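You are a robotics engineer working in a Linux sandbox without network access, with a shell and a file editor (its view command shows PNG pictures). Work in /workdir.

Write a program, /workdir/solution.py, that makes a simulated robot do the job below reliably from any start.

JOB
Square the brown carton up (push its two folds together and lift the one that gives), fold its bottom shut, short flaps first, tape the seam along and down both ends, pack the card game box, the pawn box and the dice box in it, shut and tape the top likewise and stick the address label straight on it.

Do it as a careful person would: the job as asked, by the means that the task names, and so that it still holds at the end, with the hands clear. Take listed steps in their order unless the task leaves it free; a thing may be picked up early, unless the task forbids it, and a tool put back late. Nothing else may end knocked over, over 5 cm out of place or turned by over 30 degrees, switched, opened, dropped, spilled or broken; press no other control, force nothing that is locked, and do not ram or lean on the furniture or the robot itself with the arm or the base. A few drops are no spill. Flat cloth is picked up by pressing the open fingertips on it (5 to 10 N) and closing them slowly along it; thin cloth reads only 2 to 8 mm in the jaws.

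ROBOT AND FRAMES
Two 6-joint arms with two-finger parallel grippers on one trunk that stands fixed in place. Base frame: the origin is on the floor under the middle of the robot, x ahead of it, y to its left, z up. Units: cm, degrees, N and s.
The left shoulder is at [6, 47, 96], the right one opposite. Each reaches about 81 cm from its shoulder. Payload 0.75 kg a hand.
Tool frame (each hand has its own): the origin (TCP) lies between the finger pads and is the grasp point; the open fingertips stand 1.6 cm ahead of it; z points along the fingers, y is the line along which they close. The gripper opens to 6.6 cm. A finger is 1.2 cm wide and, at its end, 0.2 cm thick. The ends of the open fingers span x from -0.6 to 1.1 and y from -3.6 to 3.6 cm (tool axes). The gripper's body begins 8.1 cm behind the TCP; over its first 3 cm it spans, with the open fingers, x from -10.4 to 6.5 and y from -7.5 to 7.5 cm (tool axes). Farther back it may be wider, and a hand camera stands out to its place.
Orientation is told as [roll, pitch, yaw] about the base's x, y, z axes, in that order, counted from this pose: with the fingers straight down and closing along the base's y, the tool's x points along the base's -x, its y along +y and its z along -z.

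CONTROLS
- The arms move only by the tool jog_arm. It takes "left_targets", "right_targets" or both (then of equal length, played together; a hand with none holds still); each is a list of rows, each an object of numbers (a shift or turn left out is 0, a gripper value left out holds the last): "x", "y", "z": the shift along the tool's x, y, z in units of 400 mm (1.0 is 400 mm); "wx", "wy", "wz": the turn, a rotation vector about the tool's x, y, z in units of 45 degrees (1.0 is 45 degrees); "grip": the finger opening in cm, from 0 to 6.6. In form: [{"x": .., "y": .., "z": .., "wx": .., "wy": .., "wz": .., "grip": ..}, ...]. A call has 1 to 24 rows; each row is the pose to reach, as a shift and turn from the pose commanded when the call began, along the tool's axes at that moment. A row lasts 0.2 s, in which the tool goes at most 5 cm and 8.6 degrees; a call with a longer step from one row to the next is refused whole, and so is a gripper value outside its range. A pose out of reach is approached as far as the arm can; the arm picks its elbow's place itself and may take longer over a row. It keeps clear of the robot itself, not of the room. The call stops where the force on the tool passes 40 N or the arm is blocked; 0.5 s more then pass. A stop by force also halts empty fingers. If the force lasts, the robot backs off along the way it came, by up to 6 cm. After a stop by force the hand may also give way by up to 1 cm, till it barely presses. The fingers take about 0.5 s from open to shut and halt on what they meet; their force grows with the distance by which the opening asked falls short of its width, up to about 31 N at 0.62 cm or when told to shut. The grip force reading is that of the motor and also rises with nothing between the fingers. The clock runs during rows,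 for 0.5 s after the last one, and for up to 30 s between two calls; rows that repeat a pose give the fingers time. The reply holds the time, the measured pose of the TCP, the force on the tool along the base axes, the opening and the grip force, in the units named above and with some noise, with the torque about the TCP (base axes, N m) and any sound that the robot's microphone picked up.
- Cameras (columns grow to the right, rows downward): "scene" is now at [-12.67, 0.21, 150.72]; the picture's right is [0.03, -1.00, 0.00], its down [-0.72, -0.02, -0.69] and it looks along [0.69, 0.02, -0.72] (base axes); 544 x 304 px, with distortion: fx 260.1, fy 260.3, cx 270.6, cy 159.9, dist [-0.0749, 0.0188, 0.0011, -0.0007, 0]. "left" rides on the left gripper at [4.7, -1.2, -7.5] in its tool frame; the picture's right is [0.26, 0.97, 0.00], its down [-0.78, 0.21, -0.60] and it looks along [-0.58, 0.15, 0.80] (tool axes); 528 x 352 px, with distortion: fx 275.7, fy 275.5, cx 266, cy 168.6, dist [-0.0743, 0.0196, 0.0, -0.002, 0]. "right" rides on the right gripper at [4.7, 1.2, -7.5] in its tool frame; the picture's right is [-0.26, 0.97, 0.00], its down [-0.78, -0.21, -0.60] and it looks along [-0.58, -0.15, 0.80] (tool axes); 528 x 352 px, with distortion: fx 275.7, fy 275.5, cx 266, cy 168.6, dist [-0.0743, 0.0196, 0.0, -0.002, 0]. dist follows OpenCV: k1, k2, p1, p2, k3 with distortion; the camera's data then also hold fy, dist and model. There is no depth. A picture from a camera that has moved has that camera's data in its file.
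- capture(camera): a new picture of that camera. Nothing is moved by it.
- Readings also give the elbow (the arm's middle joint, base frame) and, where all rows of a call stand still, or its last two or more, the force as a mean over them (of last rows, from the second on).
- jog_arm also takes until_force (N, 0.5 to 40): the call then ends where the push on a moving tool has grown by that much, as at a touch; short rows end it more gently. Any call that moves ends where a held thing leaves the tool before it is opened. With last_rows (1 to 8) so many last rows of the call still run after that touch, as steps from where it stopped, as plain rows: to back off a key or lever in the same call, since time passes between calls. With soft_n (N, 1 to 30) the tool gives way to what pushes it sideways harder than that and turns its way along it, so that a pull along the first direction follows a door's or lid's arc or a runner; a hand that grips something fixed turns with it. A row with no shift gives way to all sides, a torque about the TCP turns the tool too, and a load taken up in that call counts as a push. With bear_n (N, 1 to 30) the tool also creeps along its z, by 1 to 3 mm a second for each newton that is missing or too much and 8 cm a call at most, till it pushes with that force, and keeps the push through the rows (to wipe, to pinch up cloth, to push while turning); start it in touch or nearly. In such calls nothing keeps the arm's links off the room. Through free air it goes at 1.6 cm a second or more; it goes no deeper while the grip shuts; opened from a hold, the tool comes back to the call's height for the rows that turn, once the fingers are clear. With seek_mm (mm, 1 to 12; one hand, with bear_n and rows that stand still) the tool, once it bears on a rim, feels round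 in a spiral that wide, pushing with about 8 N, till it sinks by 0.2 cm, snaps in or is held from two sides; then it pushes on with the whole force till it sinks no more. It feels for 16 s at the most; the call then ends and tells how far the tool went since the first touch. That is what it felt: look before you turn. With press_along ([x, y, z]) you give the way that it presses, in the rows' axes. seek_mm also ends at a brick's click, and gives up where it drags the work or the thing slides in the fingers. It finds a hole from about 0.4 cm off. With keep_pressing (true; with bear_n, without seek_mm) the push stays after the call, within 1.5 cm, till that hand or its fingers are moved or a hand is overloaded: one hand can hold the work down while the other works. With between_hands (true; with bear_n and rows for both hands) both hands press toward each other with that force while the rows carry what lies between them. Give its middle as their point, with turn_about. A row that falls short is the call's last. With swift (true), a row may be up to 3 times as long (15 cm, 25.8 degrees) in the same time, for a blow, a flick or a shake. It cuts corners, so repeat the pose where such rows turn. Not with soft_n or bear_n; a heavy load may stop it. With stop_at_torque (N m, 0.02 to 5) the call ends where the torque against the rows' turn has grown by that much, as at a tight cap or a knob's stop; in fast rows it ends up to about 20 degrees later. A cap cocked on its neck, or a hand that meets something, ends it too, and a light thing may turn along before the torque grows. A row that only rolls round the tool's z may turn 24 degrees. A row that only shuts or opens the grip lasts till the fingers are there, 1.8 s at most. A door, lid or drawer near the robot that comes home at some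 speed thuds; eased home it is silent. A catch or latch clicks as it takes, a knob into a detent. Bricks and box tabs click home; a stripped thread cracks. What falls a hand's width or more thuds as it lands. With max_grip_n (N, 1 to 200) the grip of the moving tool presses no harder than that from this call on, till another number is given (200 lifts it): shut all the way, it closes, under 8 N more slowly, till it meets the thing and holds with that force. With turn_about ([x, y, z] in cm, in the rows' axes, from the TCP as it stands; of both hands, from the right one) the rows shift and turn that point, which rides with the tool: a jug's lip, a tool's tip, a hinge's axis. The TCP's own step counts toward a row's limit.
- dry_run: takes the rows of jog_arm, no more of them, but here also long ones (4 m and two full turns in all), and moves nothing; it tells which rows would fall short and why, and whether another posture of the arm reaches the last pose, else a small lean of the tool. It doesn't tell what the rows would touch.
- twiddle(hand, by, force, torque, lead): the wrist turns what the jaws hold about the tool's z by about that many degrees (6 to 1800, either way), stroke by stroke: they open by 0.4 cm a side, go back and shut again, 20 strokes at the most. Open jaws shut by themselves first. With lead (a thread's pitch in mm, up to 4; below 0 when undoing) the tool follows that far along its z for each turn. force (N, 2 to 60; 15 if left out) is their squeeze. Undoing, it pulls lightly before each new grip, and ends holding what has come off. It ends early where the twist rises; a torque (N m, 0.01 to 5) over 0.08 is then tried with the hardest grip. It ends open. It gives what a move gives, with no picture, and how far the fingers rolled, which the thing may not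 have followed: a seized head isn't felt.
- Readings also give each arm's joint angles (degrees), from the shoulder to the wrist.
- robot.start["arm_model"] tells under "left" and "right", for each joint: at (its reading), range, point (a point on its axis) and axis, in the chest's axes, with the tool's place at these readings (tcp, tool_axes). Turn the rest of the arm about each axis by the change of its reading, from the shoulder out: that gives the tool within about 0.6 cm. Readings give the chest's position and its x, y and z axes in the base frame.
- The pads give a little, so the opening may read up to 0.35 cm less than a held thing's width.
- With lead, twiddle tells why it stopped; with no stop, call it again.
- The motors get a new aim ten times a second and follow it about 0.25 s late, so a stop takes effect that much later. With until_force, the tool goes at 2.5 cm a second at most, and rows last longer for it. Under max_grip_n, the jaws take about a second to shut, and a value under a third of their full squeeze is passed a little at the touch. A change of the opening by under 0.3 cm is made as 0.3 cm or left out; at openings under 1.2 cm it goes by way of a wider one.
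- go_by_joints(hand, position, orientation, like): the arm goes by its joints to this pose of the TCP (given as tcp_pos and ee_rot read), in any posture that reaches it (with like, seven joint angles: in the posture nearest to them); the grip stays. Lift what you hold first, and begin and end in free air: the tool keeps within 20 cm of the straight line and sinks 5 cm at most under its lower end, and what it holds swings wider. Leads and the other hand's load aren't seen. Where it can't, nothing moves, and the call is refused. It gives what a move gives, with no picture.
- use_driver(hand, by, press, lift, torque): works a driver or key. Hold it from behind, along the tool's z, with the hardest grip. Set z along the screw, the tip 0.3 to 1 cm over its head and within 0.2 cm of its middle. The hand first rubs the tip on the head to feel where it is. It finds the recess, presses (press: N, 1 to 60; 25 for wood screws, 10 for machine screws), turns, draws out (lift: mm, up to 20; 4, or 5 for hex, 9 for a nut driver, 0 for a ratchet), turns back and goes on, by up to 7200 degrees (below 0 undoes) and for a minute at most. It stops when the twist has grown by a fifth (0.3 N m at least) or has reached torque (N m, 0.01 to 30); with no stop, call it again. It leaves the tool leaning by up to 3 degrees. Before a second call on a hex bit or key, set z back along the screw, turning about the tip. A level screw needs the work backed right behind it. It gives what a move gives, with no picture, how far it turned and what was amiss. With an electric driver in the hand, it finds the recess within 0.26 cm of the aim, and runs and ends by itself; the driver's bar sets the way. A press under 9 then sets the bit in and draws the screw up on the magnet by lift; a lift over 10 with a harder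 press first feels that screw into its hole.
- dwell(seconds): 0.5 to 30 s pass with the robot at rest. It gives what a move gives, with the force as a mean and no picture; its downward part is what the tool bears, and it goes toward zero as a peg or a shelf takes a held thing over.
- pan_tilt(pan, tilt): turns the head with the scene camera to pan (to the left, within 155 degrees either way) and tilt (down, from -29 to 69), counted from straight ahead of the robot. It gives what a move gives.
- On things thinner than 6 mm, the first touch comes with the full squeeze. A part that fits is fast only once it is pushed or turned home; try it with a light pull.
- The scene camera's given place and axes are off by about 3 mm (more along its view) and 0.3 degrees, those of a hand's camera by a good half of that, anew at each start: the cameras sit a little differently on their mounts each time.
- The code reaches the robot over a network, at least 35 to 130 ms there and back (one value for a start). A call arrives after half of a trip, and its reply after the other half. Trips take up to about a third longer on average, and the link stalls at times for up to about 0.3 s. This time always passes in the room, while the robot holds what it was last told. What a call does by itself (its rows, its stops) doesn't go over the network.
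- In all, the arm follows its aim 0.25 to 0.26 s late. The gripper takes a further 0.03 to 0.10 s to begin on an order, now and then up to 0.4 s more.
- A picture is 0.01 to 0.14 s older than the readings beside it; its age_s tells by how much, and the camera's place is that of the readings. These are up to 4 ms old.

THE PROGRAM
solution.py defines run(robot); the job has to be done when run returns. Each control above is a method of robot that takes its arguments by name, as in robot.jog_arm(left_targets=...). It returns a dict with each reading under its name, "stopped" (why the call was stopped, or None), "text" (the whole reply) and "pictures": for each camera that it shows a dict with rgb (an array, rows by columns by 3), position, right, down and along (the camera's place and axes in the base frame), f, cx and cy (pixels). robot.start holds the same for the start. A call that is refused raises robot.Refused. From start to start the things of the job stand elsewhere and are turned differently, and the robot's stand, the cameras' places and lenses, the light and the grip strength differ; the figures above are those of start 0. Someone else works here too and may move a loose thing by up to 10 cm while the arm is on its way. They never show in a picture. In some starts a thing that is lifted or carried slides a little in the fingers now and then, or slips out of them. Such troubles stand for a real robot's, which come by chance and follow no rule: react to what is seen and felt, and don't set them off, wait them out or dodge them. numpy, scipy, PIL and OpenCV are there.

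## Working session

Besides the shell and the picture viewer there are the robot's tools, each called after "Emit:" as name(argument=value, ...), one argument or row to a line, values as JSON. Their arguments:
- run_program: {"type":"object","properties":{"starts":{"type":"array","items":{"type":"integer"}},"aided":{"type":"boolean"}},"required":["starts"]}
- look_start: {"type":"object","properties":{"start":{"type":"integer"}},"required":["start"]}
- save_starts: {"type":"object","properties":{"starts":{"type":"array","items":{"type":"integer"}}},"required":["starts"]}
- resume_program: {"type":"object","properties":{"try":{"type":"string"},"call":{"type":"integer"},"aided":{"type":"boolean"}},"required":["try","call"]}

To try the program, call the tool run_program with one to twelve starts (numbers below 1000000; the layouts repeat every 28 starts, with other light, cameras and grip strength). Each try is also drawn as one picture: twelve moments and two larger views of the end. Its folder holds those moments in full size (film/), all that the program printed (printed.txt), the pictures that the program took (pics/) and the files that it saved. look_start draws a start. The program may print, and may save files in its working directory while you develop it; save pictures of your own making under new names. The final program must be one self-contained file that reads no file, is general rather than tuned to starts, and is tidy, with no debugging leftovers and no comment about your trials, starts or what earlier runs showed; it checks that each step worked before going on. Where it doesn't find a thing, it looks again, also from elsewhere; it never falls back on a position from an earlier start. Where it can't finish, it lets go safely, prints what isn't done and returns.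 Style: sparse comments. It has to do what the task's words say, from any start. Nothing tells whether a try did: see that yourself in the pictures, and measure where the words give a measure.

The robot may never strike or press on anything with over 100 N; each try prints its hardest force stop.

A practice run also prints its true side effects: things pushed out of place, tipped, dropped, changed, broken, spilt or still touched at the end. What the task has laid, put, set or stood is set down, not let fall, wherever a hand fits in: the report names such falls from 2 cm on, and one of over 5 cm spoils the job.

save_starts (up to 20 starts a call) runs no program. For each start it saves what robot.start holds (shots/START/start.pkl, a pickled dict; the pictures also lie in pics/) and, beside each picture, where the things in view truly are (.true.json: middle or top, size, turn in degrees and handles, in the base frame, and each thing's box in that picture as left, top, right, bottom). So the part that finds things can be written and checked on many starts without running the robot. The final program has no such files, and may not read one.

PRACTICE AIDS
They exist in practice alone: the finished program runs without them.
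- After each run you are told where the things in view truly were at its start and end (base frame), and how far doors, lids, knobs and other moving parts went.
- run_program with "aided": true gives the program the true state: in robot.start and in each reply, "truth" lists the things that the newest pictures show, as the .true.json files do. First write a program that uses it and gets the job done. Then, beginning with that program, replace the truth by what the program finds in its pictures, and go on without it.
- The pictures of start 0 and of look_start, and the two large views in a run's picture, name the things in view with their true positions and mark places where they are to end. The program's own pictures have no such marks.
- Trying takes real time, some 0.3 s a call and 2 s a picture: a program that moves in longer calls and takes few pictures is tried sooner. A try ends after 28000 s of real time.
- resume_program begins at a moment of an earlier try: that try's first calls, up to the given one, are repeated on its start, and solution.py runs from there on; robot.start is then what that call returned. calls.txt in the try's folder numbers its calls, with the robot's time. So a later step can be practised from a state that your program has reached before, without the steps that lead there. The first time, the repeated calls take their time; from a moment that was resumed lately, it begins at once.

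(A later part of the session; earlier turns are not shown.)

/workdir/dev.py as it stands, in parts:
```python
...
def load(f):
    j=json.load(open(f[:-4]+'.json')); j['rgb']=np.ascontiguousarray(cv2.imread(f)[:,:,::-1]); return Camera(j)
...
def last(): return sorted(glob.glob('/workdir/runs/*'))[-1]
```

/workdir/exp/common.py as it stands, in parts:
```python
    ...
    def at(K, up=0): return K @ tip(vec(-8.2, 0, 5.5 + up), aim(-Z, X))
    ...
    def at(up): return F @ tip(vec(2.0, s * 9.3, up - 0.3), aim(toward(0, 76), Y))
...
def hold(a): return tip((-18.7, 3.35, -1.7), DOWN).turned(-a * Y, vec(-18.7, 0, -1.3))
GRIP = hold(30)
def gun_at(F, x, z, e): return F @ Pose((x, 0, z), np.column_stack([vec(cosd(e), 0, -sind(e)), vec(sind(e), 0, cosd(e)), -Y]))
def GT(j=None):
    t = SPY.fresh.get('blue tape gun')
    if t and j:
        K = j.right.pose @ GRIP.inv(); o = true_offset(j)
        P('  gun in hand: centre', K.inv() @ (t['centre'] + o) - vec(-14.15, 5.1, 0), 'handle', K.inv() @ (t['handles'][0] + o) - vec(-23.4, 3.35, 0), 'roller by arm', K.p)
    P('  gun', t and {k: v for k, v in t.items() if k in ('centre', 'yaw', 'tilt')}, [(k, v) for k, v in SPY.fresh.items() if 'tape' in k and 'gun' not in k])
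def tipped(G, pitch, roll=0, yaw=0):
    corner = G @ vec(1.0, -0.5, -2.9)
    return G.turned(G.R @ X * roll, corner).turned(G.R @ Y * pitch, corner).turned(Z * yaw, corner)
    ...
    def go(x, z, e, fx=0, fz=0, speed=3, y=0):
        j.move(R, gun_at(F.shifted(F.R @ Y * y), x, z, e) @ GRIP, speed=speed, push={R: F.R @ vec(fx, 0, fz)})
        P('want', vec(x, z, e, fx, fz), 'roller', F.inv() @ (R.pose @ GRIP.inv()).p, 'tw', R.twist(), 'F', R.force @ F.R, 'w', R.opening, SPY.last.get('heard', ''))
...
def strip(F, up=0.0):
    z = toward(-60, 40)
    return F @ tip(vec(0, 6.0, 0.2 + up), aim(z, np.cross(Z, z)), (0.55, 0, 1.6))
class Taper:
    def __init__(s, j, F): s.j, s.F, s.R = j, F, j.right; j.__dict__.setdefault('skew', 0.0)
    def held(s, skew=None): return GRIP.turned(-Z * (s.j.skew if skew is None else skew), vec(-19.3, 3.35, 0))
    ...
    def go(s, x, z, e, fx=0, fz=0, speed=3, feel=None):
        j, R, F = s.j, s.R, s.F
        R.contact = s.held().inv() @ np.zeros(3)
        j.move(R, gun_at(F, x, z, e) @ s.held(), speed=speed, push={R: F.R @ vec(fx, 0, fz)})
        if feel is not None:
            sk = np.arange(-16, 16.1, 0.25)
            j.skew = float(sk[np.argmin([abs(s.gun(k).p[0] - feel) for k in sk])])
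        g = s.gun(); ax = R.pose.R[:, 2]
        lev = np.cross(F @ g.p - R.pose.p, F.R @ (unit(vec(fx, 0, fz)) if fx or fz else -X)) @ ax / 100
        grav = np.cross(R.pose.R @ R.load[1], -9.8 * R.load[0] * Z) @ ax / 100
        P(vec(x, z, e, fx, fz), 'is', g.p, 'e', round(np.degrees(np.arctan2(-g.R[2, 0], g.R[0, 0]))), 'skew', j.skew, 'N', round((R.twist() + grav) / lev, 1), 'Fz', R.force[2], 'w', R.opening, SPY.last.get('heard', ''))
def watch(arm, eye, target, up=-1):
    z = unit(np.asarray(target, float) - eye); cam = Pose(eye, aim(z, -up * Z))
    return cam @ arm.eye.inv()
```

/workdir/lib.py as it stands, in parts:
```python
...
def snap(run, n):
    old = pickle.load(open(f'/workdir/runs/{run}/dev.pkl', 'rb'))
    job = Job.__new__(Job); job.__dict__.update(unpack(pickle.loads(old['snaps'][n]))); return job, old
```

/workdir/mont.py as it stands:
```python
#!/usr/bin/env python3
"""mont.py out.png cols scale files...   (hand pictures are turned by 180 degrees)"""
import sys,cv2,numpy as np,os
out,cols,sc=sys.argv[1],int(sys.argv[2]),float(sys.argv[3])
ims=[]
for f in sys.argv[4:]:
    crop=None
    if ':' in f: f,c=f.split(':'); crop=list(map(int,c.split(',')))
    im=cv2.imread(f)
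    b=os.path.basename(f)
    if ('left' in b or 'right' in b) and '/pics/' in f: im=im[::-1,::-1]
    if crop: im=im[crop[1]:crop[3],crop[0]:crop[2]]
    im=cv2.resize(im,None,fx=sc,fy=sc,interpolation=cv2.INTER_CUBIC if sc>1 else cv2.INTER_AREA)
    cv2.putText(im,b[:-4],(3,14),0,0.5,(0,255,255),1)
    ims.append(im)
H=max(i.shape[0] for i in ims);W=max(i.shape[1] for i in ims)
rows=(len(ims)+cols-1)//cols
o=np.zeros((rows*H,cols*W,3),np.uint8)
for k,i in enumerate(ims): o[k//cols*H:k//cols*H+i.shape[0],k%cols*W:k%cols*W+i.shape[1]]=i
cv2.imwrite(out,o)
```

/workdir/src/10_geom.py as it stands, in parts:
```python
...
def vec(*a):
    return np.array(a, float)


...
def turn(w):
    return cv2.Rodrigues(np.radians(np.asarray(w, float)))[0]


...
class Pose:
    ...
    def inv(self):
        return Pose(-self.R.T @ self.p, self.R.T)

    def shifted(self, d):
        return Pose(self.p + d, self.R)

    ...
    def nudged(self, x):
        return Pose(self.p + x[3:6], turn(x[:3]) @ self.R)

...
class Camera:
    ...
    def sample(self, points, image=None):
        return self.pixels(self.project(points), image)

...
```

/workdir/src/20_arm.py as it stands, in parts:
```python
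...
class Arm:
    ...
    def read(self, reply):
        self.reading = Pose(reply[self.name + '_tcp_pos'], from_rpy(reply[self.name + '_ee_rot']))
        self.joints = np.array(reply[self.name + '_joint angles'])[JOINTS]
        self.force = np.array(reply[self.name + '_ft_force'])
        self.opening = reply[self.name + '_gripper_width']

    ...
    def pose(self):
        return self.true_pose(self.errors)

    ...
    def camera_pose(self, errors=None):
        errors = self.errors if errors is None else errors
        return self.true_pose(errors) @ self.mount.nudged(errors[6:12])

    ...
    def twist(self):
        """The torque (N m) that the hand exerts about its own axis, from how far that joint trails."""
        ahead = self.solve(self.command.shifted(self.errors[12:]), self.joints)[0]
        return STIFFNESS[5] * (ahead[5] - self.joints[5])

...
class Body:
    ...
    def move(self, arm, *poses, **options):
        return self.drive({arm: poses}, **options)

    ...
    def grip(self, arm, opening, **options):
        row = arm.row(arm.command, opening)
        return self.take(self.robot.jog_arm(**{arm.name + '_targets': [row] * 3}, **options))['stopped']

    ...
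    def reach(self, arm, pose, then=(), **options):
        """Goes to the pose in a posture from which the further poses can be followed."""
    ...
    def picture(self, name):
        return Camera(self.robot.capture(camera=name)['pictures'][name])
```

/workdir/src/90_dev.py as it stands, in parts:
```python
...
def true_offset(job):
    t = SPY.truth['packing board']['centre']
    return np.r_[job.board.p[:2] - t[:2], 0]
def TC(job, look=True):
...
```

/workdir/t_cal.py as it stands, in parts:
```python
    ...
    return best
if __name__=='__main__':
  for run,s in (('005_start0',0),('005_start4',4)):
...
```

View /workdir/tmp/m.png

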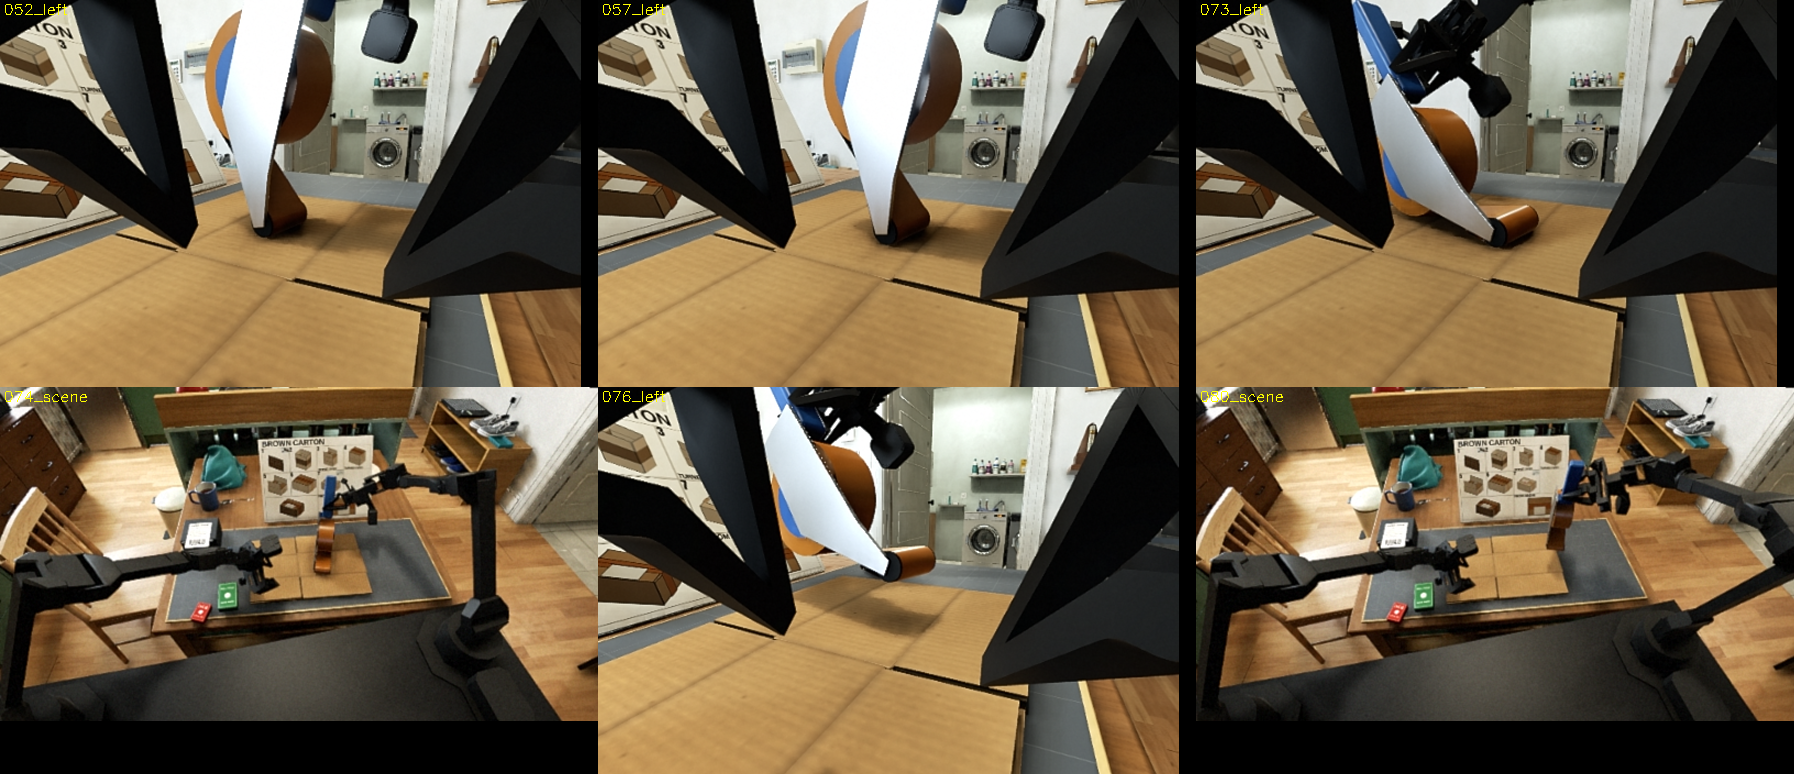

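```bash
cd /workdir && cat >> exp/common.py <<'E'
def give_gun(j):
    R, G = j.right, j.gun
    way = [tipped(G, 30, 45 * t, (-20 - G.yaw) * t) @ GRIP for t in np.linspace(1, 0, 7)]
    j.move(R, way[0].shifted(7 * Z), speed=12); j.move(R, way[0].shifted(0.5 * Z), speed=6)
    R.load = (0.2, GRIP.inv() @ vec(-15, 4.5, 0))
    j.move(R, *way, speed=6, spin=20)
    j.grip(R, 0, max_grip_n=12)
    j.move(R, *[tipped(G, a) @ hold(a) for a in (20, 10, 0)], speed=6)
    R.load = (0.0, np.zeros(3)); R.contact = Z
    j.grip(R, 5.5, max_grip_n=200); j.move(R, R.goal.shifted(10 * Z), speed=8)
E
cat > exp/b.py <<'E'
def experiment(j):
    L, R = j.left, j.right
    F = j.planned
    j.move(R, R.goal.shifted(5 * Z), speed=6); j.skew = 0.0
    j.move(R, gun_at(F.shifted(F.R @ Y * -16), -4, 4, 80) @ GRIP, speed=12)
    give_gun(j); j.picture('scene'); GT(j)
    j.grip(R, 6.6)
    j.move(R, R.goal.shifted(14 * Z))
    j.reach(R, watch(R, F @ vec(21, -3, 10), F @ vec(11, 0, -4), up=1)); j.picture('right')
E
./mk exp/b.py 049_start0 188
```

```text
NEAR 193 right table 0.6 gun
NEAR 195 right table -9.1 gun
Traceback (most recent call last):
  File "solution.py", line 678, in run
    experiment(job)
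    ~~~~~~~~~~^^^^^
  File "solution.py", line 827, in experiment
    j.reach(R, watch(R, F @ vec(21, -3, 10), F @ vec(11, 0, -4), up=1)); j.picture('right')
    ~~~~~~~^^^^^^^^^^^^^^^^^^^^^^^^^^^^^^^^^^^^^^^^^^^^^^^^^^^^^^^^^^^^
  File "solution.py", line 423, in reach
    raise Failed(f'the {arm.name} arm has no posture for the work at {np.round(pose.p)}')
sol.Failed: the right arm has no posture for the work at [ 56. -22.  97.]

[200] real time 1.05
 time 23
right [-19. -35.  98.   0.  36. -13.] [ 50.  18. 125.  55.  84. 148.]
```

```bash
cd /workdir && python3 - <<'E'
s=open('exp/b.py').read()
s=s.replace("    j.reach(R, watch(R, F @ vec(21, -3, 10), F @ vec(11, 0, -4), up=1)); j.picture('right')","""    j.reach(R, watch(R, F @ vec(21, -14, 9), F @ vec(11, 0, -4), up=1)); j.picture('right')""")
open('exp/b.py','w').write(s)
E
./mk exp/b.py 049_start0 188
```

```text
NEAR 193 right table 0.6 gun
NEAR 195 right table -9.1 gun
ok time 28
right [-19. -35.  67.   0.  36. -13.] [ 50.  47. 125.  84. 111. 148.]
```

Emit:
resume_program(
  try="049_start0",
  call=188,
  aided=true,
)

```text
start 0: the program ran to its end; ended at 301 s after 14 calls; force stops 0; side effects: swap carton front bottom is still touched; picture: runs/051_start0/film.png
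truly, at the start (base frame, cm): card game box middle [38.0, 9.3, 77.0], turned -94.0 degrees; brown carton inside top [42.0, -8.8, 84.2], turned -97.0 degrees; pawn box middle [53.7, 5.5, 77.4], turned -16.0 degrees; dice box middle [33.9, 17.3, 76.9], turned -115.0 degrees; address label middle [60.5, 16.8, 83.4], turned -97.0 degrees; brown carton front bottom flap middle [37.4, -8.3, 76.1], turned to 0.0 degrees (shut 90.0, open 0.0); brown carton left bottom flap middle [38.1, -5.3, 76.7], turned to 0.0 degrees (shut 90.0, open 0.0); brown carton back bottom flap middle [35.6, -24.2, 77.0], turned to 0.0 degrees (shut 90.0, open 0.0); brown carton left wall middle [46.8, -6.3, 76.7], turned to 2.0 degrees (shut 90.0, open 0.0); brown carton back wall middle [44.6, -25.2, 77.0], turned to 178.0 degrees (shut 90.0, open 0.0); packing board middle [47.5, -17.5, 75.4], turned -97.0 degrees; label feeder middle [63.1, 16.5, 79.6], turned -97.0 degrees; brown carton left top flap middle [55.5, -7.3, 76.7], turned to 0.0 degrees (shut 90.0, open 0.0); brown carton front top flap middle [55.5, -10.4, 76.1], turned to 0.0 degrees (shut 90.0, open 0.0); brown carton back top flap middle [53.7, -26.2, 77.0], turned to 0.0 degrees (shut 90.0, open 0.0)
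truly, at the end (base frame, cm): brown carton middle [44.6, -7.4, 89.0], turned 158.0 degrees; card game box middle [38.0, 9.3, 77.0], turned -94.0 degrees; brown carton inside top [41.5, -14.9, 93.5], turned 158.0 degrees; pawn box middle [54.8, 5.1, 77.4], turned -13.0 degrees; dice box middle [33.9, 17.3, 76.9], turned -115.0 degrees; address label middle [60.5, 16.8, 83.4], turned -97.0 degrees; brown carton front bottom flap middle [43.1, -11.1, 94.1], turned to 90.5 degrees (shut 90.0, open 0.0); brown carton right bottom flap middle [34.8, -12.3, 93.3], turned to 95.3 degrees (shut 90.0, open 0.0); brown carton left bottom flap middle [48.0, -17.5, 93.4], turned to 94.5 degrees (shut 90.0, open 0.0); brown carton back bottom flap middle [39.4, -19.4, 96.5], turned to 53.5 degrees (shut 90.0, open 0.0); brown carton left wall middle [51.8, -19.1, 89.0], turned to 88.9 degrees (shut 90.0, open 0.0); brown carton right wall middle [31.0, -10.7, 89.0], turned to 88.9 degrees (shut 90.0, open 0.0); brown carton front top flap middle [44.6, -7.5, 79.9], turned to 1.2 degrees (shut 90.0, open 0.0); brown carton back wall middle [38.2, -22.4, 89.0], turned to 91.1 degrees (shut 90.0, open 0.0); brown carton right top flap middle [31.1, -10.7, 80.3], turned to 0.0 degrees (shut 90.0, open 0.0); brown carton left top flap middle [51.8, -19.1, 80.3], turned to -0.0 degrees (shut 90.0, open 0.0)
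truly, parts that move: brown carton front bottom flap turns from 90 (shut) to 0 (open) degrees: 0 at the start, 0 to 90.5 on the way, 90.5 at the end; brown carton left bottom flap turns from 90 (shut) to 0 (open) degrees: 0 at the start, 0 to 94.5 on the way, 94.5 at the end; brown carton back bottom flap turns from 90 (shut) to 0 (open) degrees: 0 at the start, 0 to 90.6 on the way, 53.5 at the end; brown carton left wall turns from 90 (shut) to 0 (open) degrees: 2 at the start, 2 to 88.9 on the way, 88.9 at the end; brown carton back wall turns from 90 (shut) to 0 (open) degrees: 178 at the start, 91.1 to 178 on the way, 91.1 at the end; brown carton left top flap turns from 90 (shut) to 0 (open) degrees: 0 at the start, 0 to 0 on the way, -0 at the end; brown carton front top flap turns from 90 (shut) to 0 (open) degrees: 0 at the start, 0 to 1.3 on the way, 1.2 at the end; brown carton back top flap turns from 90 (shut) to 0 (open) degrees: 0 at the start, 0 to 1 on the way, 0.7 at the end
```

```bash
cd /workdir && ./lg | sed -E 's/  +/ /g'; ./see 2 1.5 2
```

```text
runs/051_start0
[198] gun in hand: centre [ 4.5 -0.11 -6.51] handle [ 5.61 -0.05 -11.11] roller by arm [ 56.13 -52.55 79.71]
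[198] gun {'centre': [43.8, -48.6, 78.8], 'yaw': 4.0, 'tilt': 0} []
[202] real time 103.28
```

View /workdir/tmp/m.png

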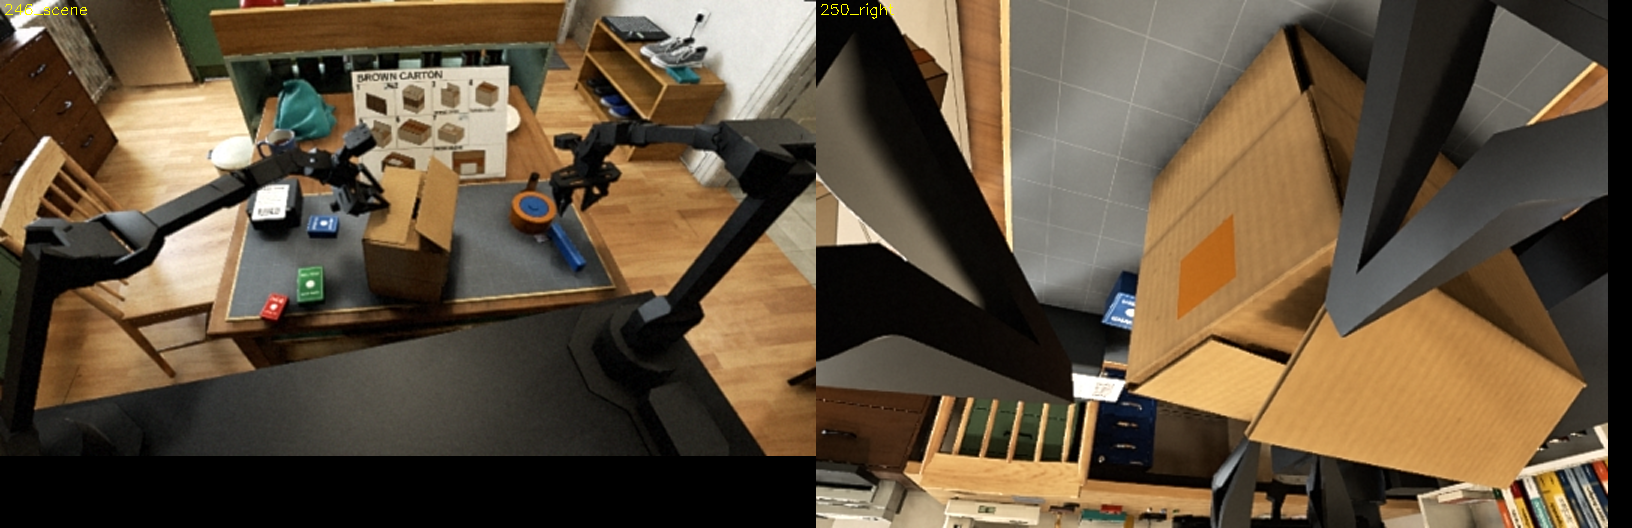

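```bash
cd /workdir && cat lib.py; python3 - <<'E'
from lib import *
import pickle
d=pickle.load(open('runs/051_start0/dev.pkl','rb'))
j=snap('051_start0',202)
c,p=d['pics'][202]
cam=Camera(p).at(j.right.camera_pose()); F=j.planned
im=cam.rgb
for name,x in (('far',11.4),):
    ys=np.arange(-10,10,0.03); zs=np.arange(2,-12,-0.03)
    P=np.stack(np.broadcast_arrays(x,ys[None,:],zs[:,None]),-1)
    o=np.nan_to_num(cam.sample(F@P.reshape(-1,3))).reshape(len(zs),len(ys),3).astype(np.uint8).copy()
    for z in range(-10,2): cv2.line(o,(0,int((2-z)/.03)),(15,int((2-z)/.03)),(255,255,255)); cv2.putText(o,str(z),(18,int((2-z)/.03)+4),0,.4,(255,255,255))
    for y in range(-9,10): cv2.line(o,(int((y+10)/.03),0),(int((y+10)/.03),10),(255,255,255))
    cv2.imwrite('tmp/m.png',o[...,::-1])
E
```

```text
# offline access to the library: from lib import *
import glob, pickle, os
exec(''.join(open(f).read() for f in sorted(glob.glob('/workdir/src/[1-9]*.py'))))
def snap(run, n):
    old = pickle.load(open(f'/workdir/runs/{run}/dev.pkl', 'rb'))
    job = Job.__new__(Job); job.__dict__.update(unpack(pickle.loads(old['snaps'][n]))); return job, oldTraceback (most recent call last):
  File "<stdin>", line 6, in <module>
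AttributeError: 'tuple' object has no attribute 'right'
```

View /workdir/tmp/m.png

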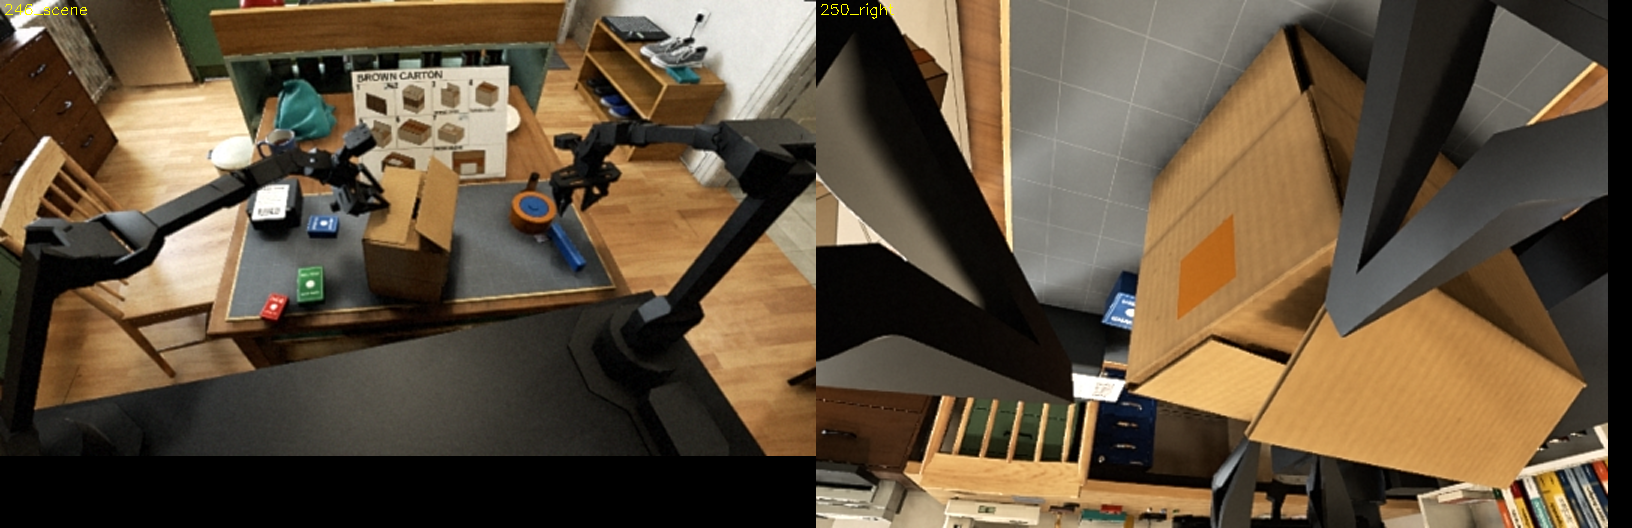

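```bash
cd /workdir && cat > rect.py <<'E'
# rect.py run call face : rectified view of a carton face (far, near, top) in the planned frame
import sys
from lib import *
def rect(run, n, face, F=None):
    j, d = snap(run, n); c, p = d['pics'][n]; F = F or j.planned
    cam = Camera(p); cam = cam.at(getattr(j, c).camera_pose() if c != 'scene' else cam.pose.nudged(j.head_error))
    k = 0.04; us = np.arange(-10, 10, k); vs = np.arange(2, -11, -k) if face != 'top' else np.arange(13, -13, -k)
    U, V = np.broadcast_arrays(us[None, :], vs[:, None]); C = np.ones_like(U)
    P = np.stack({'far': (11.4 * C, U, V), 'near': (-11.4 * C, -U, V), 'top': (V, -U, 0.3 * C)}[face], -1)
    o = np.nan_to_num(cam.sample(F @ P.reshape(-1, 3))).reshape(*U.shape, 3).astype(np.uint8).copy()
    for z in range(int(vs[-1]), int(vs[0])): y = int((vs[0] - z) / k); cv2.line(o, (0, y), (15, y), (255, 255, 255)); cv2.putText(o, str(z), (18, y + 4), 0, .4, (255, 255, 255))
    for y in range(-9, 10): cv2.line(o, (int((y + 10) / k), 0), (int((y + 10) / k), 10 + 10 * (y == 0)), (255, 255, 255))
    return o[..., ::-1]
if __name__ == '__main__':
    a = sys.argv; ims = [rect(a[1] + '_start0', int(n), f) for n, f in zip(a[2::2], a[3::2])]; H = max(len(i) for i in ims)
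    cv2.imwrite('tmp/m.png', np.hstack([np.pad(i, ((0, H - len(i)), (0, 4), (0, 0))) for i in ims]))
E
python3 rect.py 051 202 far
```

```text
(no output)
```

View /workdir/tmp/m.png

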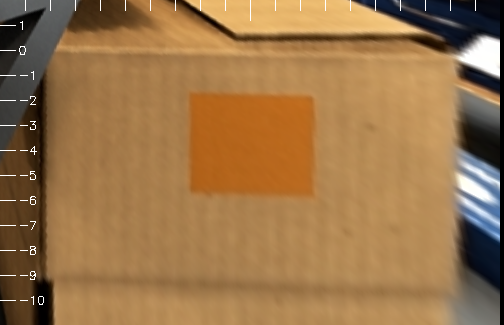

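```bash
cd /workdir
grep -E "gun" runs/048_start0/log.txt | sed -E 's/  +/ /g'; python3 mont.py tmp/m.png 2 1.5 $(ls runs/048_start0/pics/*right.png | tail -2)
```

```text
[155] gun in hand: centre [ 0.14 0.08 -0.09] handle [ 0.09 0.04 -0.05] roller by arm [ 59.88 -52.55 78.8 ]
[155] gun {'centre': [47.0, -48.3, 85.7], 'yaw': 3.0, 'tilt': 30} []
[162] gun in hand: centre [ 0.15 0.02 -0.13] handle [ 0.09 -0.01 -0.09] roller by arm [ 55.64 -20.3 87.99]
[162] gun {'centre': [60.0, -22.3, 102.0], 'yaw': 79.0, 'tilt': 90} []
[172] gun in hand: centre [-0.16 1.04 0.08] handle [ 0.3 -0.69 -0.38] roller by arm [ 50.33 -16.92 87.89]
[172] gun {'centre': [56.9, -20.0, 101.5], 'yaw': -41.0, 'tilt': 88} []
[179] gun in hand: centre [0.22 0.6 0. ] handle [ 0.34 -0.4 -0.19] roller by arm [ 51.61 -18.27 94.51]
[179] gun {'centre': [57.4, -20.9, 108.0], 'yaw': -59.0, 'tilt': 88} []
```

View /workdir/tmp/m.png

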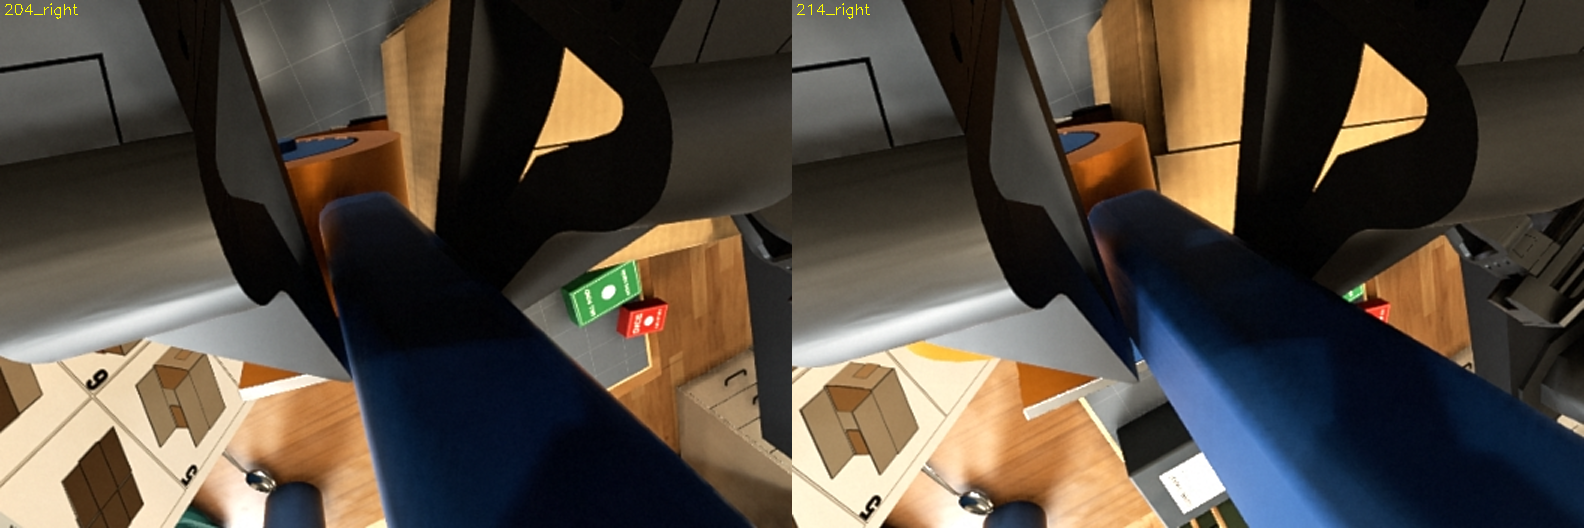

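```bash
cd /workdir && python3 - <<'E'
s=open('exp/common.py').read()
s=s.replace("""        P(vec(x, z, e, fx, fz), 'is', g.p, 'e', round(np.degrees(np.arctan2(-g.R[2, 0], g.R[0, 0]))), 'skew', j.skew, 'N', round((R.twist() + grav) / lev, 1), 'Fz', R.force[2], 'w', R.opening, SPY.last.get('heard', ''))""",
"""        h = SPY.last.get('heard', ''); s.heard += [h] * bool(h)
        P(f'{g.p[0]:.1f} {g.p[1]:.1f} {g.p[2]:.1f} e{np.degrees(np.arctan2(-g.R[2, 0], g.R[0, 0])):.0f}', f'sk{j.skew:.0f} N{(R.twist() + grav) / lev:.1f}' if abs(fx) > abs(fz) else f'Fz{R.force[2]:.0f}', f'w{R.opening}' * (R.opening > 2.19), h)""")
s=s.replace("j.__dict__.setdefault('skew', 0.0)","j.__dict__.setdefault('skew', 0.0); s.heard = []")
s=s.replace("""def GT(j=None):
    t = SPY.fresh.get('blue tape gun')
    if t and j:
        K = j.right.pose @ GRIP.inv(); o = true_offset(j)
        P('  gun in hand: centre', K.inv() @ (t['centre'] + o) - vec(-14.15, 5.1, 0), 'handle', K.inv() @ (t['handles'][0] + o) - vec(-23.4, 3.35, 0), 'roller by arm', K.p)
    P('  gun', t and {k: v for k, v in t.items() if k in ('centre', 'yaw', 'tilt')}, [(k, v) for k, v in SPY.fresh.items() if 'tape' in k and 'gun' not in k])
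""","""def GT(j):
    t = SPY.fresh.get('blue tape gun')
    if not t: return
    K = j.right.pose @ GRIP.inv(); o = true_offset(j)
    c, h = K.inv() @ (t['centre'] + o), K.inv() @ (t['handles'][0] + o)
    d = c - h; sk = np.degrees(np.arctan2(d[1], d[0]) - np.arctan2(1.75, 9.25)); pv = np.degrees(np.arctan2(d[2], 9.25))
    roller = c + turn(Z * sk) @ turn(-Y * pv) @ vec(14.15, -5.1, 0)
    P(f'  gun skew {sk:.1f} pivot {pv:.1f} tilt', t['tilt'], 'roller in hand', np.round(roller, 1), 'in F', np.round(j.planned.inv() @ (K @ roller), 1) if 'planned' in j.__dict__ else '')
""")
open('exp/common.py','w').write(s)
E
cat > exp/b.py <<'E'
def experiment(j):
    L, R = j.left, j.right
    F = j.planned
    t = Taper(j, F); go = t.go
    for f in (2.2, 3.2, 4.2):
        go(13.5, -7.5, 96); go(12.8, -7.5, 96); go(12.6, -7.5, 96, -f, 0, feel=12.6)
        for z in np.arange(-6.7, -0.2, 0.8): go(12.6, z, 96, -f, 0, feel=12.6)
        j.picture('scene'); GT(j)
        if t.heard: break
        j.skew = 0.0; go(14, -0.3, 96); go(17, 0, 85, speed=8); j.picture('right'); go(15, -7.5, 96, speed=8)
    j.skew = 0.0
    go(13, -0.2, 92); go(13, 1.8, 88); go(15, 3, 80); j.picture('right'); j.picture('left'); go(10.6, 2.2, 75); go(10.6, 1.4, 75, 0, -6)
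    for x in np.arange(9.8, 3, -0.8): go(x, 1.4, 75, -1, -6)
    j.picture('scene'); GT(j); go(x, 6, 75); j.picture('left'); j.picture('right')
E
./mk exp/b.py 048_start0 162
```

```text
NEAR 229 arms 2.3 d405 gun
ok time 77
right [10. -8. 54. 38. 39. 99.] [ 31.  29. 101.  65.  78. 131.]
```

Emit:
resume_program(
  try="048_start0",
  call=162,
  aided=true,
)

```text
start 0: the program ran to its end; ended at 291 s after 50 calls; force stops 0; side effects: swap carton back bottom is still touched; swap carton front bottom is still touched; swap gun is still touched; picture: runs/052_start0/film.png
truly, at the start (base frame, cm): card game box middle [38.0, 9.3, 77.0], turned -94.0 degrees; brown carton inside top [42.0, -8.8, 84.2], turned -97.0 degrees; pawn box middle [53.7, 5.5, 77.4], turned -16.0 degrees; dice box middle [33.9, 17.3, 76.9], turned -115.0 degrees; address label middle [60.5, 16.8, 83.4], turned -97.0 degrees; brown carton front bottom flap middle [37.4, -8.3, 76.1], turned to 0.0 degrees (shut 90.0, open 0.0); brown carton left bottom flap middle [38.1, -5.3, 76.7], turned to 0.0 degrees (shut 90.0, open 0.0); brown carton back bottom flap middle [35.6, -24.2, 77.0], turned to 0.0 degrees (shut 90.0, open 0.0); brown carton left wall middle [46.8, -6.3, 76.7], turned to 2.0 degrees (shut 90.0, open 0.0); brown carton back wall middle [44.6, -25.2, 77.0], turned to 178.0 degrees (shut 90.0, open 0.0); packing board middle [47.5, -17.5, 75.4], turned -97.0 degrees; label feeder middle [63.1, 16.5, 79.6], turned -97.0 degrees; brown carton left top flap middle [55.5, -7.3, 76.7], turned to 0.0 degrees (shut 90.0, open 0.0); brown carton front top flap middle [55.5, -10.4, 76.1], turned to 0.0 degrees (shut 90.0, open 0.0); brown carton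 back top flap middle [53.7, -26.2, 77.0], turned to 0.0 degrees (shut 90.0, open 0.0)
truly, at the end (base frame, cm): brown carton middle [44.7, -7.5, 89.0], turned 158.0 degrees; card game box middle [38.0, 9.3, 77.0], turned -94.0 degrees; brown carton inside top [41.7, -15.1, 93.5], turned 158.0 degrees; pawn box middle [54.8, 5.1, 77.4], turned -13.0 degrees; dice box middle [33.9, 17.3, 76.9], turned -115.0 degrees; address label middle [60.5, 16.8, 83.4], turned -97.0 degrees; brown carton right bottom flap middle [34.7, -12.4, 93.3], turned to 96.3 degrees (shut 90.0, open 0.0); blue tape gun middle [45.1, -16.5, 115.1], turned -18.0 degrees; brown carton right wall middle [31.0, -10.8, 89.0], turned to 87.6 degrees (shut 90.0, open 0.0); brown carton back bottom flap middle [39.5, -18.6, 94.1], turned to 90.5 degrees (shut 90.0, open 0.0); brown carton front bottom flap middle [43.2, -11.3, 94.1], turned to 90.4 degrees (shut 90.0, open 0.0); brown carton back wall middle [38.0, -22.4, 89.0], turned to 92.4 degrees (shut 90.0, open 0.0); brown carton left bottom flap middle [48.0, -17.5, 93.4], turned to 94.5 degrees (shut 90.0, open 0.0); brown carton right top flap middle [31.0, -10.8, 80.3], turned to 0.0 degrees (shut 90.0, open 0.0); brown carton left wall middle [51.7, -19.1, 89.0], turned to 87.6 degrees (shut 90.0, open 0.0); packing board middle [47.5, -17.5, 75.4], turned -97.0 degrees
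truly, parts that move: brown carton front bottom flap turns from 90 (shut) to 0 (open) degrees: 0 at the start, 0 to 90.4 on the way, 90.4 at the end; brown carton left bottom flap turns from 90 (shut) to 0 (open) degrees: 0 at the start, 0 to 94.5 on the way, 94.5 at the end; brown carton back bottom flap turns from 90 (shut) to 0 (open) degrees: 0 at the start, 0 to 90.5 on the way, 90.5 at the end; brown carton left wall turns from 90 (shut) to 0 (open) degrees: 2 at the start, 2 to 87.6 on the way, 87.6 at the end; brown carton back wall turns from 90 (shut) to 0 (open) degrees: 178 at the start, 92.4 to 178 on the way, 92.4 at the end; brown carton left top flap turns from 90 (shut) to 0 (open) degrees: 0 at the start, 0 to 0 on the way, -0 at the end; brown carton front top flap turns from 90 (shut) to 0 (open) degrees: 0 at the start, 0 to 0 on the way, 0 at the end; brown carton back top flap turns from 90 (shut) to 0 (open) degrees: 0 at the start, 0 to 0.5 on the way, 0.5 at the end
```

```bash
cd /workdir && ./lg | sed -E 's/  +/ /g' | tr '\n' '|'; python3 mont.py tmp/m.png 3 1.1 $(ls runs/052_start0/pics/*.png | grep -v scene | tail -6)
```

```text
runs/052_start0|[163] 13.1 0.2 -7.3 e96 Fz-5 |[164] 12.7 0.0 -7.6 e96 Fz-5 |[165] 12.6 -0.0 -7.6 e96 sk0 N2.6 |[166] 12.6 -0.1 -6.7 e95 sk0 N2.5 |[167] 12.6 -0.0 -5.8 e95 sk0 N2.5 |[168] 12.6 -0.1 -5.1 e95 sk0 N3.0 |[169] 12.6 -0.1 -4.4 e95 sk0 N2.8 |[170] 12.6 -0.1 -3.6 e95 sk0 N3.1 |[171] 12.6 -0.0 -2.7 e95 sk0 N2.7 |[172] 12.6 -0.0 -1.9 e95 sk0 N2.6 |[173] 12.6 0.1 -1.3 e96 sk0 N3.2 |[174] 12.6 0.0 -0.3 e95 sk0 N3.0 |[175] gun skew 0.4 pivot -0.7 tilt 90 roller in hand [ 0. 0.1 -0.3] in F [12.5 0.3 -0.3]|[176] 14.1 -0.3 -0.2 e96 Fz-6 |[177] 16.6 -0.0 -0.2 e85 Fz-2 |[179] 14.8 -0.1 -7.7 e96 Fz-2 |[180] 13.1 0.2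 -7.7 e96 Fz-4 |[181] 12.4 -0.0 -7.5 e96 Fz-4 |[182] 12.6 -0.1 -7.6 e95 sk1 N3.1 |[183] 12.6 -0.0 -6.6 e95 sk1 N4.7 |[184] 12.6 -0.1 -5.9 e95 sk1 N4.5 |[185] 12.6 -0.1 -5.2 e95 sk1 N4.7 |[186] 12.6 -0.1 -4.5 e95 sk1 N4.8 |[187] 12.6 -0.0 -3.6 e95 sk1 N4.5 |[188] 12.6 -0.1 -2.8 e95 sk2 N4.6 |[189] 12.6 -0.0 -1.6 e95 sk2 N4.6 rip|[190] 12.6 0.0 -1.2 e95 sk2 N5.0 |[191] 12.6 0.0 -0.0 e95 sk2 N4.3 |[192] gun skew 1.1 pivot -0.5 tilt 91 roller in hand [ 0.2 0.3 -0.3] in F [12.4 0.3 -0.1]|[193] 12.5 0.1 -0.4 e92 Fz-3 |[194] 12.6 -0.0 1.6 e88 Fz-2 |[195] 14.5 -0.1 2.8 e80 Fz-2 |[198] 10.1 -0.3 1.8 e75 Fz-2 |[199] 10.1 -0.2 1.7 e74 Fz5 rip|[200] 9.4 -0.2 1.6 e74 Fz6 |[201] 8.5 -0.2 1.7 e74 Fz6 rip|[202] 7.8 -0.3 1.6 e74 Fz6 |[203] 7.0 -0.3 1.6 e74 Fz5 rip|[204] 6.4 -0.3 1.7 e74 Fz5 |[205] 5.5 -0.2 1.7 e74 Fz5 rip|[206] 4.5 -0.3 1.7 e74 Fz6 |[207] 4.0 -0.3 1.7 e74 Fz6 |[208] 3.1 -0.3 1.7 e74 Fz6 rip|[209] gun skew -0.2 pivot -0.7 tilt 91 roller in hand [ 0.2 -0.1 -0.4] in F [3.1 0.1 1.4]|[210] 2.7 0.0 6.4 e75 Fz-8 |[212] real time 126.29|
```

View /workdir/tmp/m.png

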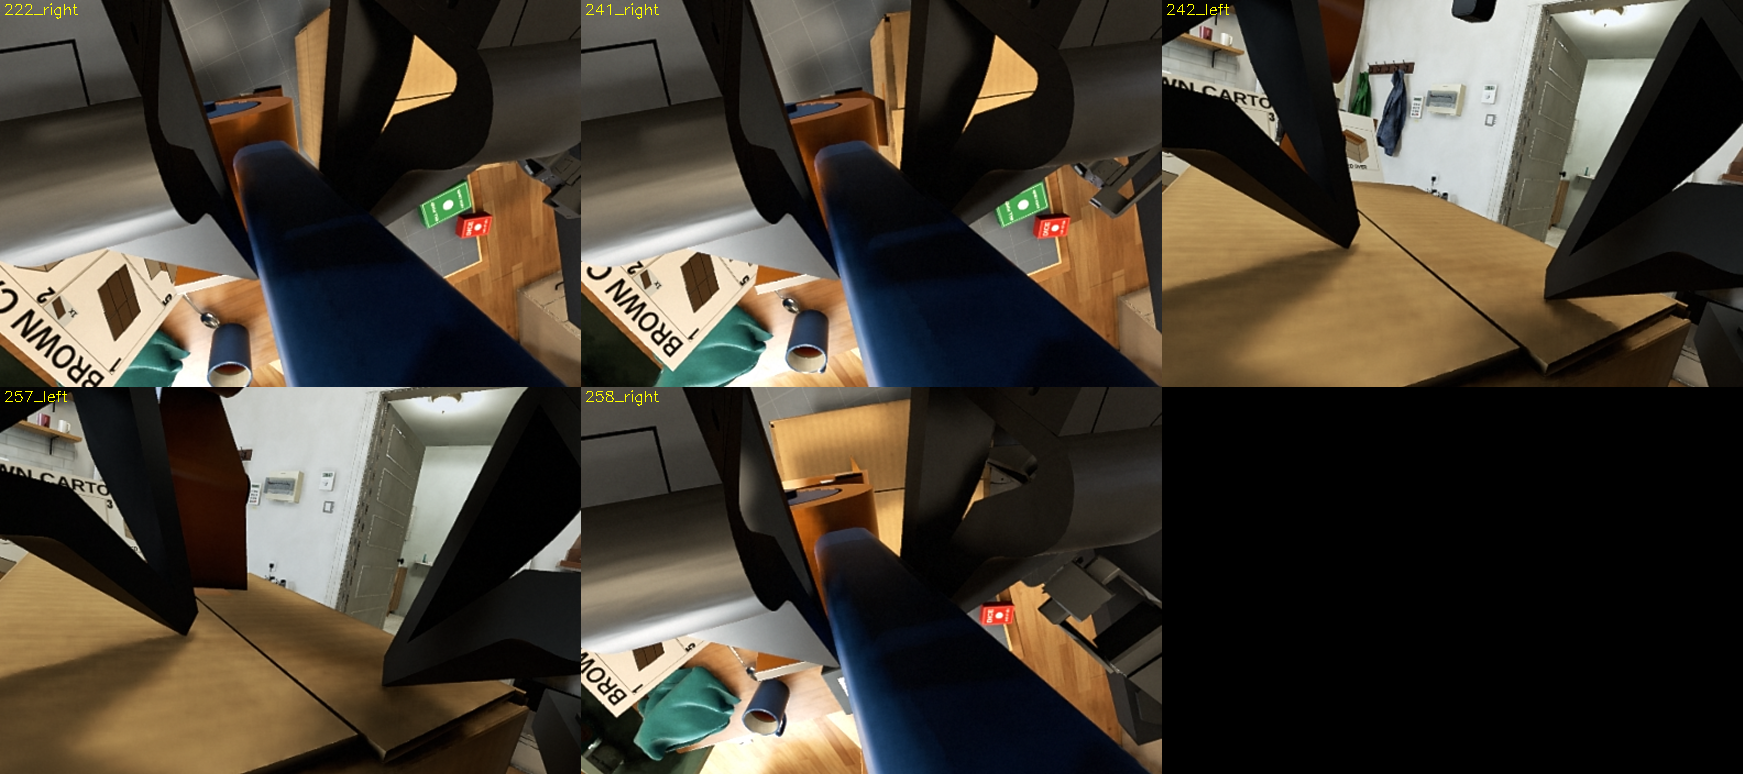

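```bash
cd /workdir
cat > exp/b.py <<'E'
def experiment(j):
    L, R = j.left, j.right
    F = j.planned
    t = Taper(j, F); go = t.go
    j.move(L, L.goal.shifted(2 * Z), strip(F, 2), grip=4, speed=10); j.move(L, strip(F), push={L: -12 * Z}, speed=5)
    for e in range(82, 124, 4):
        go(3, 1.4, e, 0, -5)
        if 'snap' in t.heard: break
    j.picture('scene'); GT(j); j.picture('left')
    go(3, 1.4, 75, 0, -5); t.heard = []
    for x in (1, -1, -3): go(x, 1.4, 75, -1, -6)
    if not t.heard: go(-3, 4, 75); go(-3, 1.4, 75, 0, -6)
    for x in (-5, -7, -9, -10.2): go(x, 1.4, 75, -1, -6)
    TC(j); GT(j); j.picture('left')
    go(-10.2, 1.4, 40, 0, -3, speed=8); go(-11, 2, 20, speed=8); go(-13, 2, 5, speed=8); go(-13, -0.8, 5); go(-12.6, -0.8, 5, 7, 0)
    for z in (-1.6, -2.4, -3.2, -4.0, -4.8): go(-12.6, z, 5, 7, -1)
    TC(j); GT(j)
    for e in range(10, 50, 5):
        if 'snap' in t.heard: break
        go(-12.6, z, e, 5, 0)
    go(-16, z, e); go(-16, 6, 60, speed=10); j.picture('scene')
E
./mk exp/b.py 052_start0 209
```

```text
NEAR 210 arms 1.0 d405 gun
NEAR 227 arms 2.3 d405 gun
NEAR 228 arms 2.3 d405 gun
NEAR 229 arms 2.3 d405 gun
NEAR 230 arms 1.8 d405 gun
NEAR 231 arms 2.1 d405 gun
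NEAR 233 arms 2.4 d405 gun
NEAR 234 arms 2.4 d405 gun
Traceback (most recent call last):
  File "solution.py", line 678, in run
    experiment(job)
    ~~~~~~~~~~^^^^^
  File "solution.py", line 836, in experiment
    go(-10.2, 1.4, 40, 0, -3, speed=8); go(-11, 2, 20, speed=8); go(-13, 2, 5, speed=8); go(-13, -0.8, 5); go(-12.6, -0.8, 5, 7, 0)
    ~~^^^^^^^^^^^^^^^^^^^^^^^^^^^^^^^^
  File "solution.py", line 800, in go
    j.move(R, gun_at(F, x, z, e) @ s.held(), speed=speed, push={R: F.R @ vec(fx, 0, fz)})
    ~~~~~~^^^^^^^^^^^^^^^^^^^^^^^^^^^^^^^^^^^^^^^^^^^^^^^^^^^^^^^^^^^^^^^^^^^^^^^^^^^^^^^
  File "solution.py", line 386, in move
    return self.drive({arm: poses}, **options)
           ~~~~~~~~~~^^^^^^^^^^^^^^^^^^^^^^^^^
  File "solution.py", line 370, in drive
    plans = {arm: arm.plan(poses[1:], pushes[arm], arm.needed_strain() * firm, ramp) for arm, poses in fine.items()}
                  ~~~~~~~~^^^^^^^^^^^^^^^^^^^^^^^^^^^^^^^^^^^^^^^^^^^^^^^^^^^^^^^^^^
  File "solution.py", line 330, in plan
    raise Failed(f'the {self.name} hand cannot reach {np.round(pose.p)}')
sol.Failed: the right hand cannot reach [ 27.  -9. 113.]

[237] real time 0.73
 time 39
left [ 50.  34.  56.   1.  35. -54.] [64. 44. 65. 34. 44. -7.]
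right [ 10. -19.  62.  12.  27. 106.] [ 54.  29. 112.  64.  77. 148.]
```

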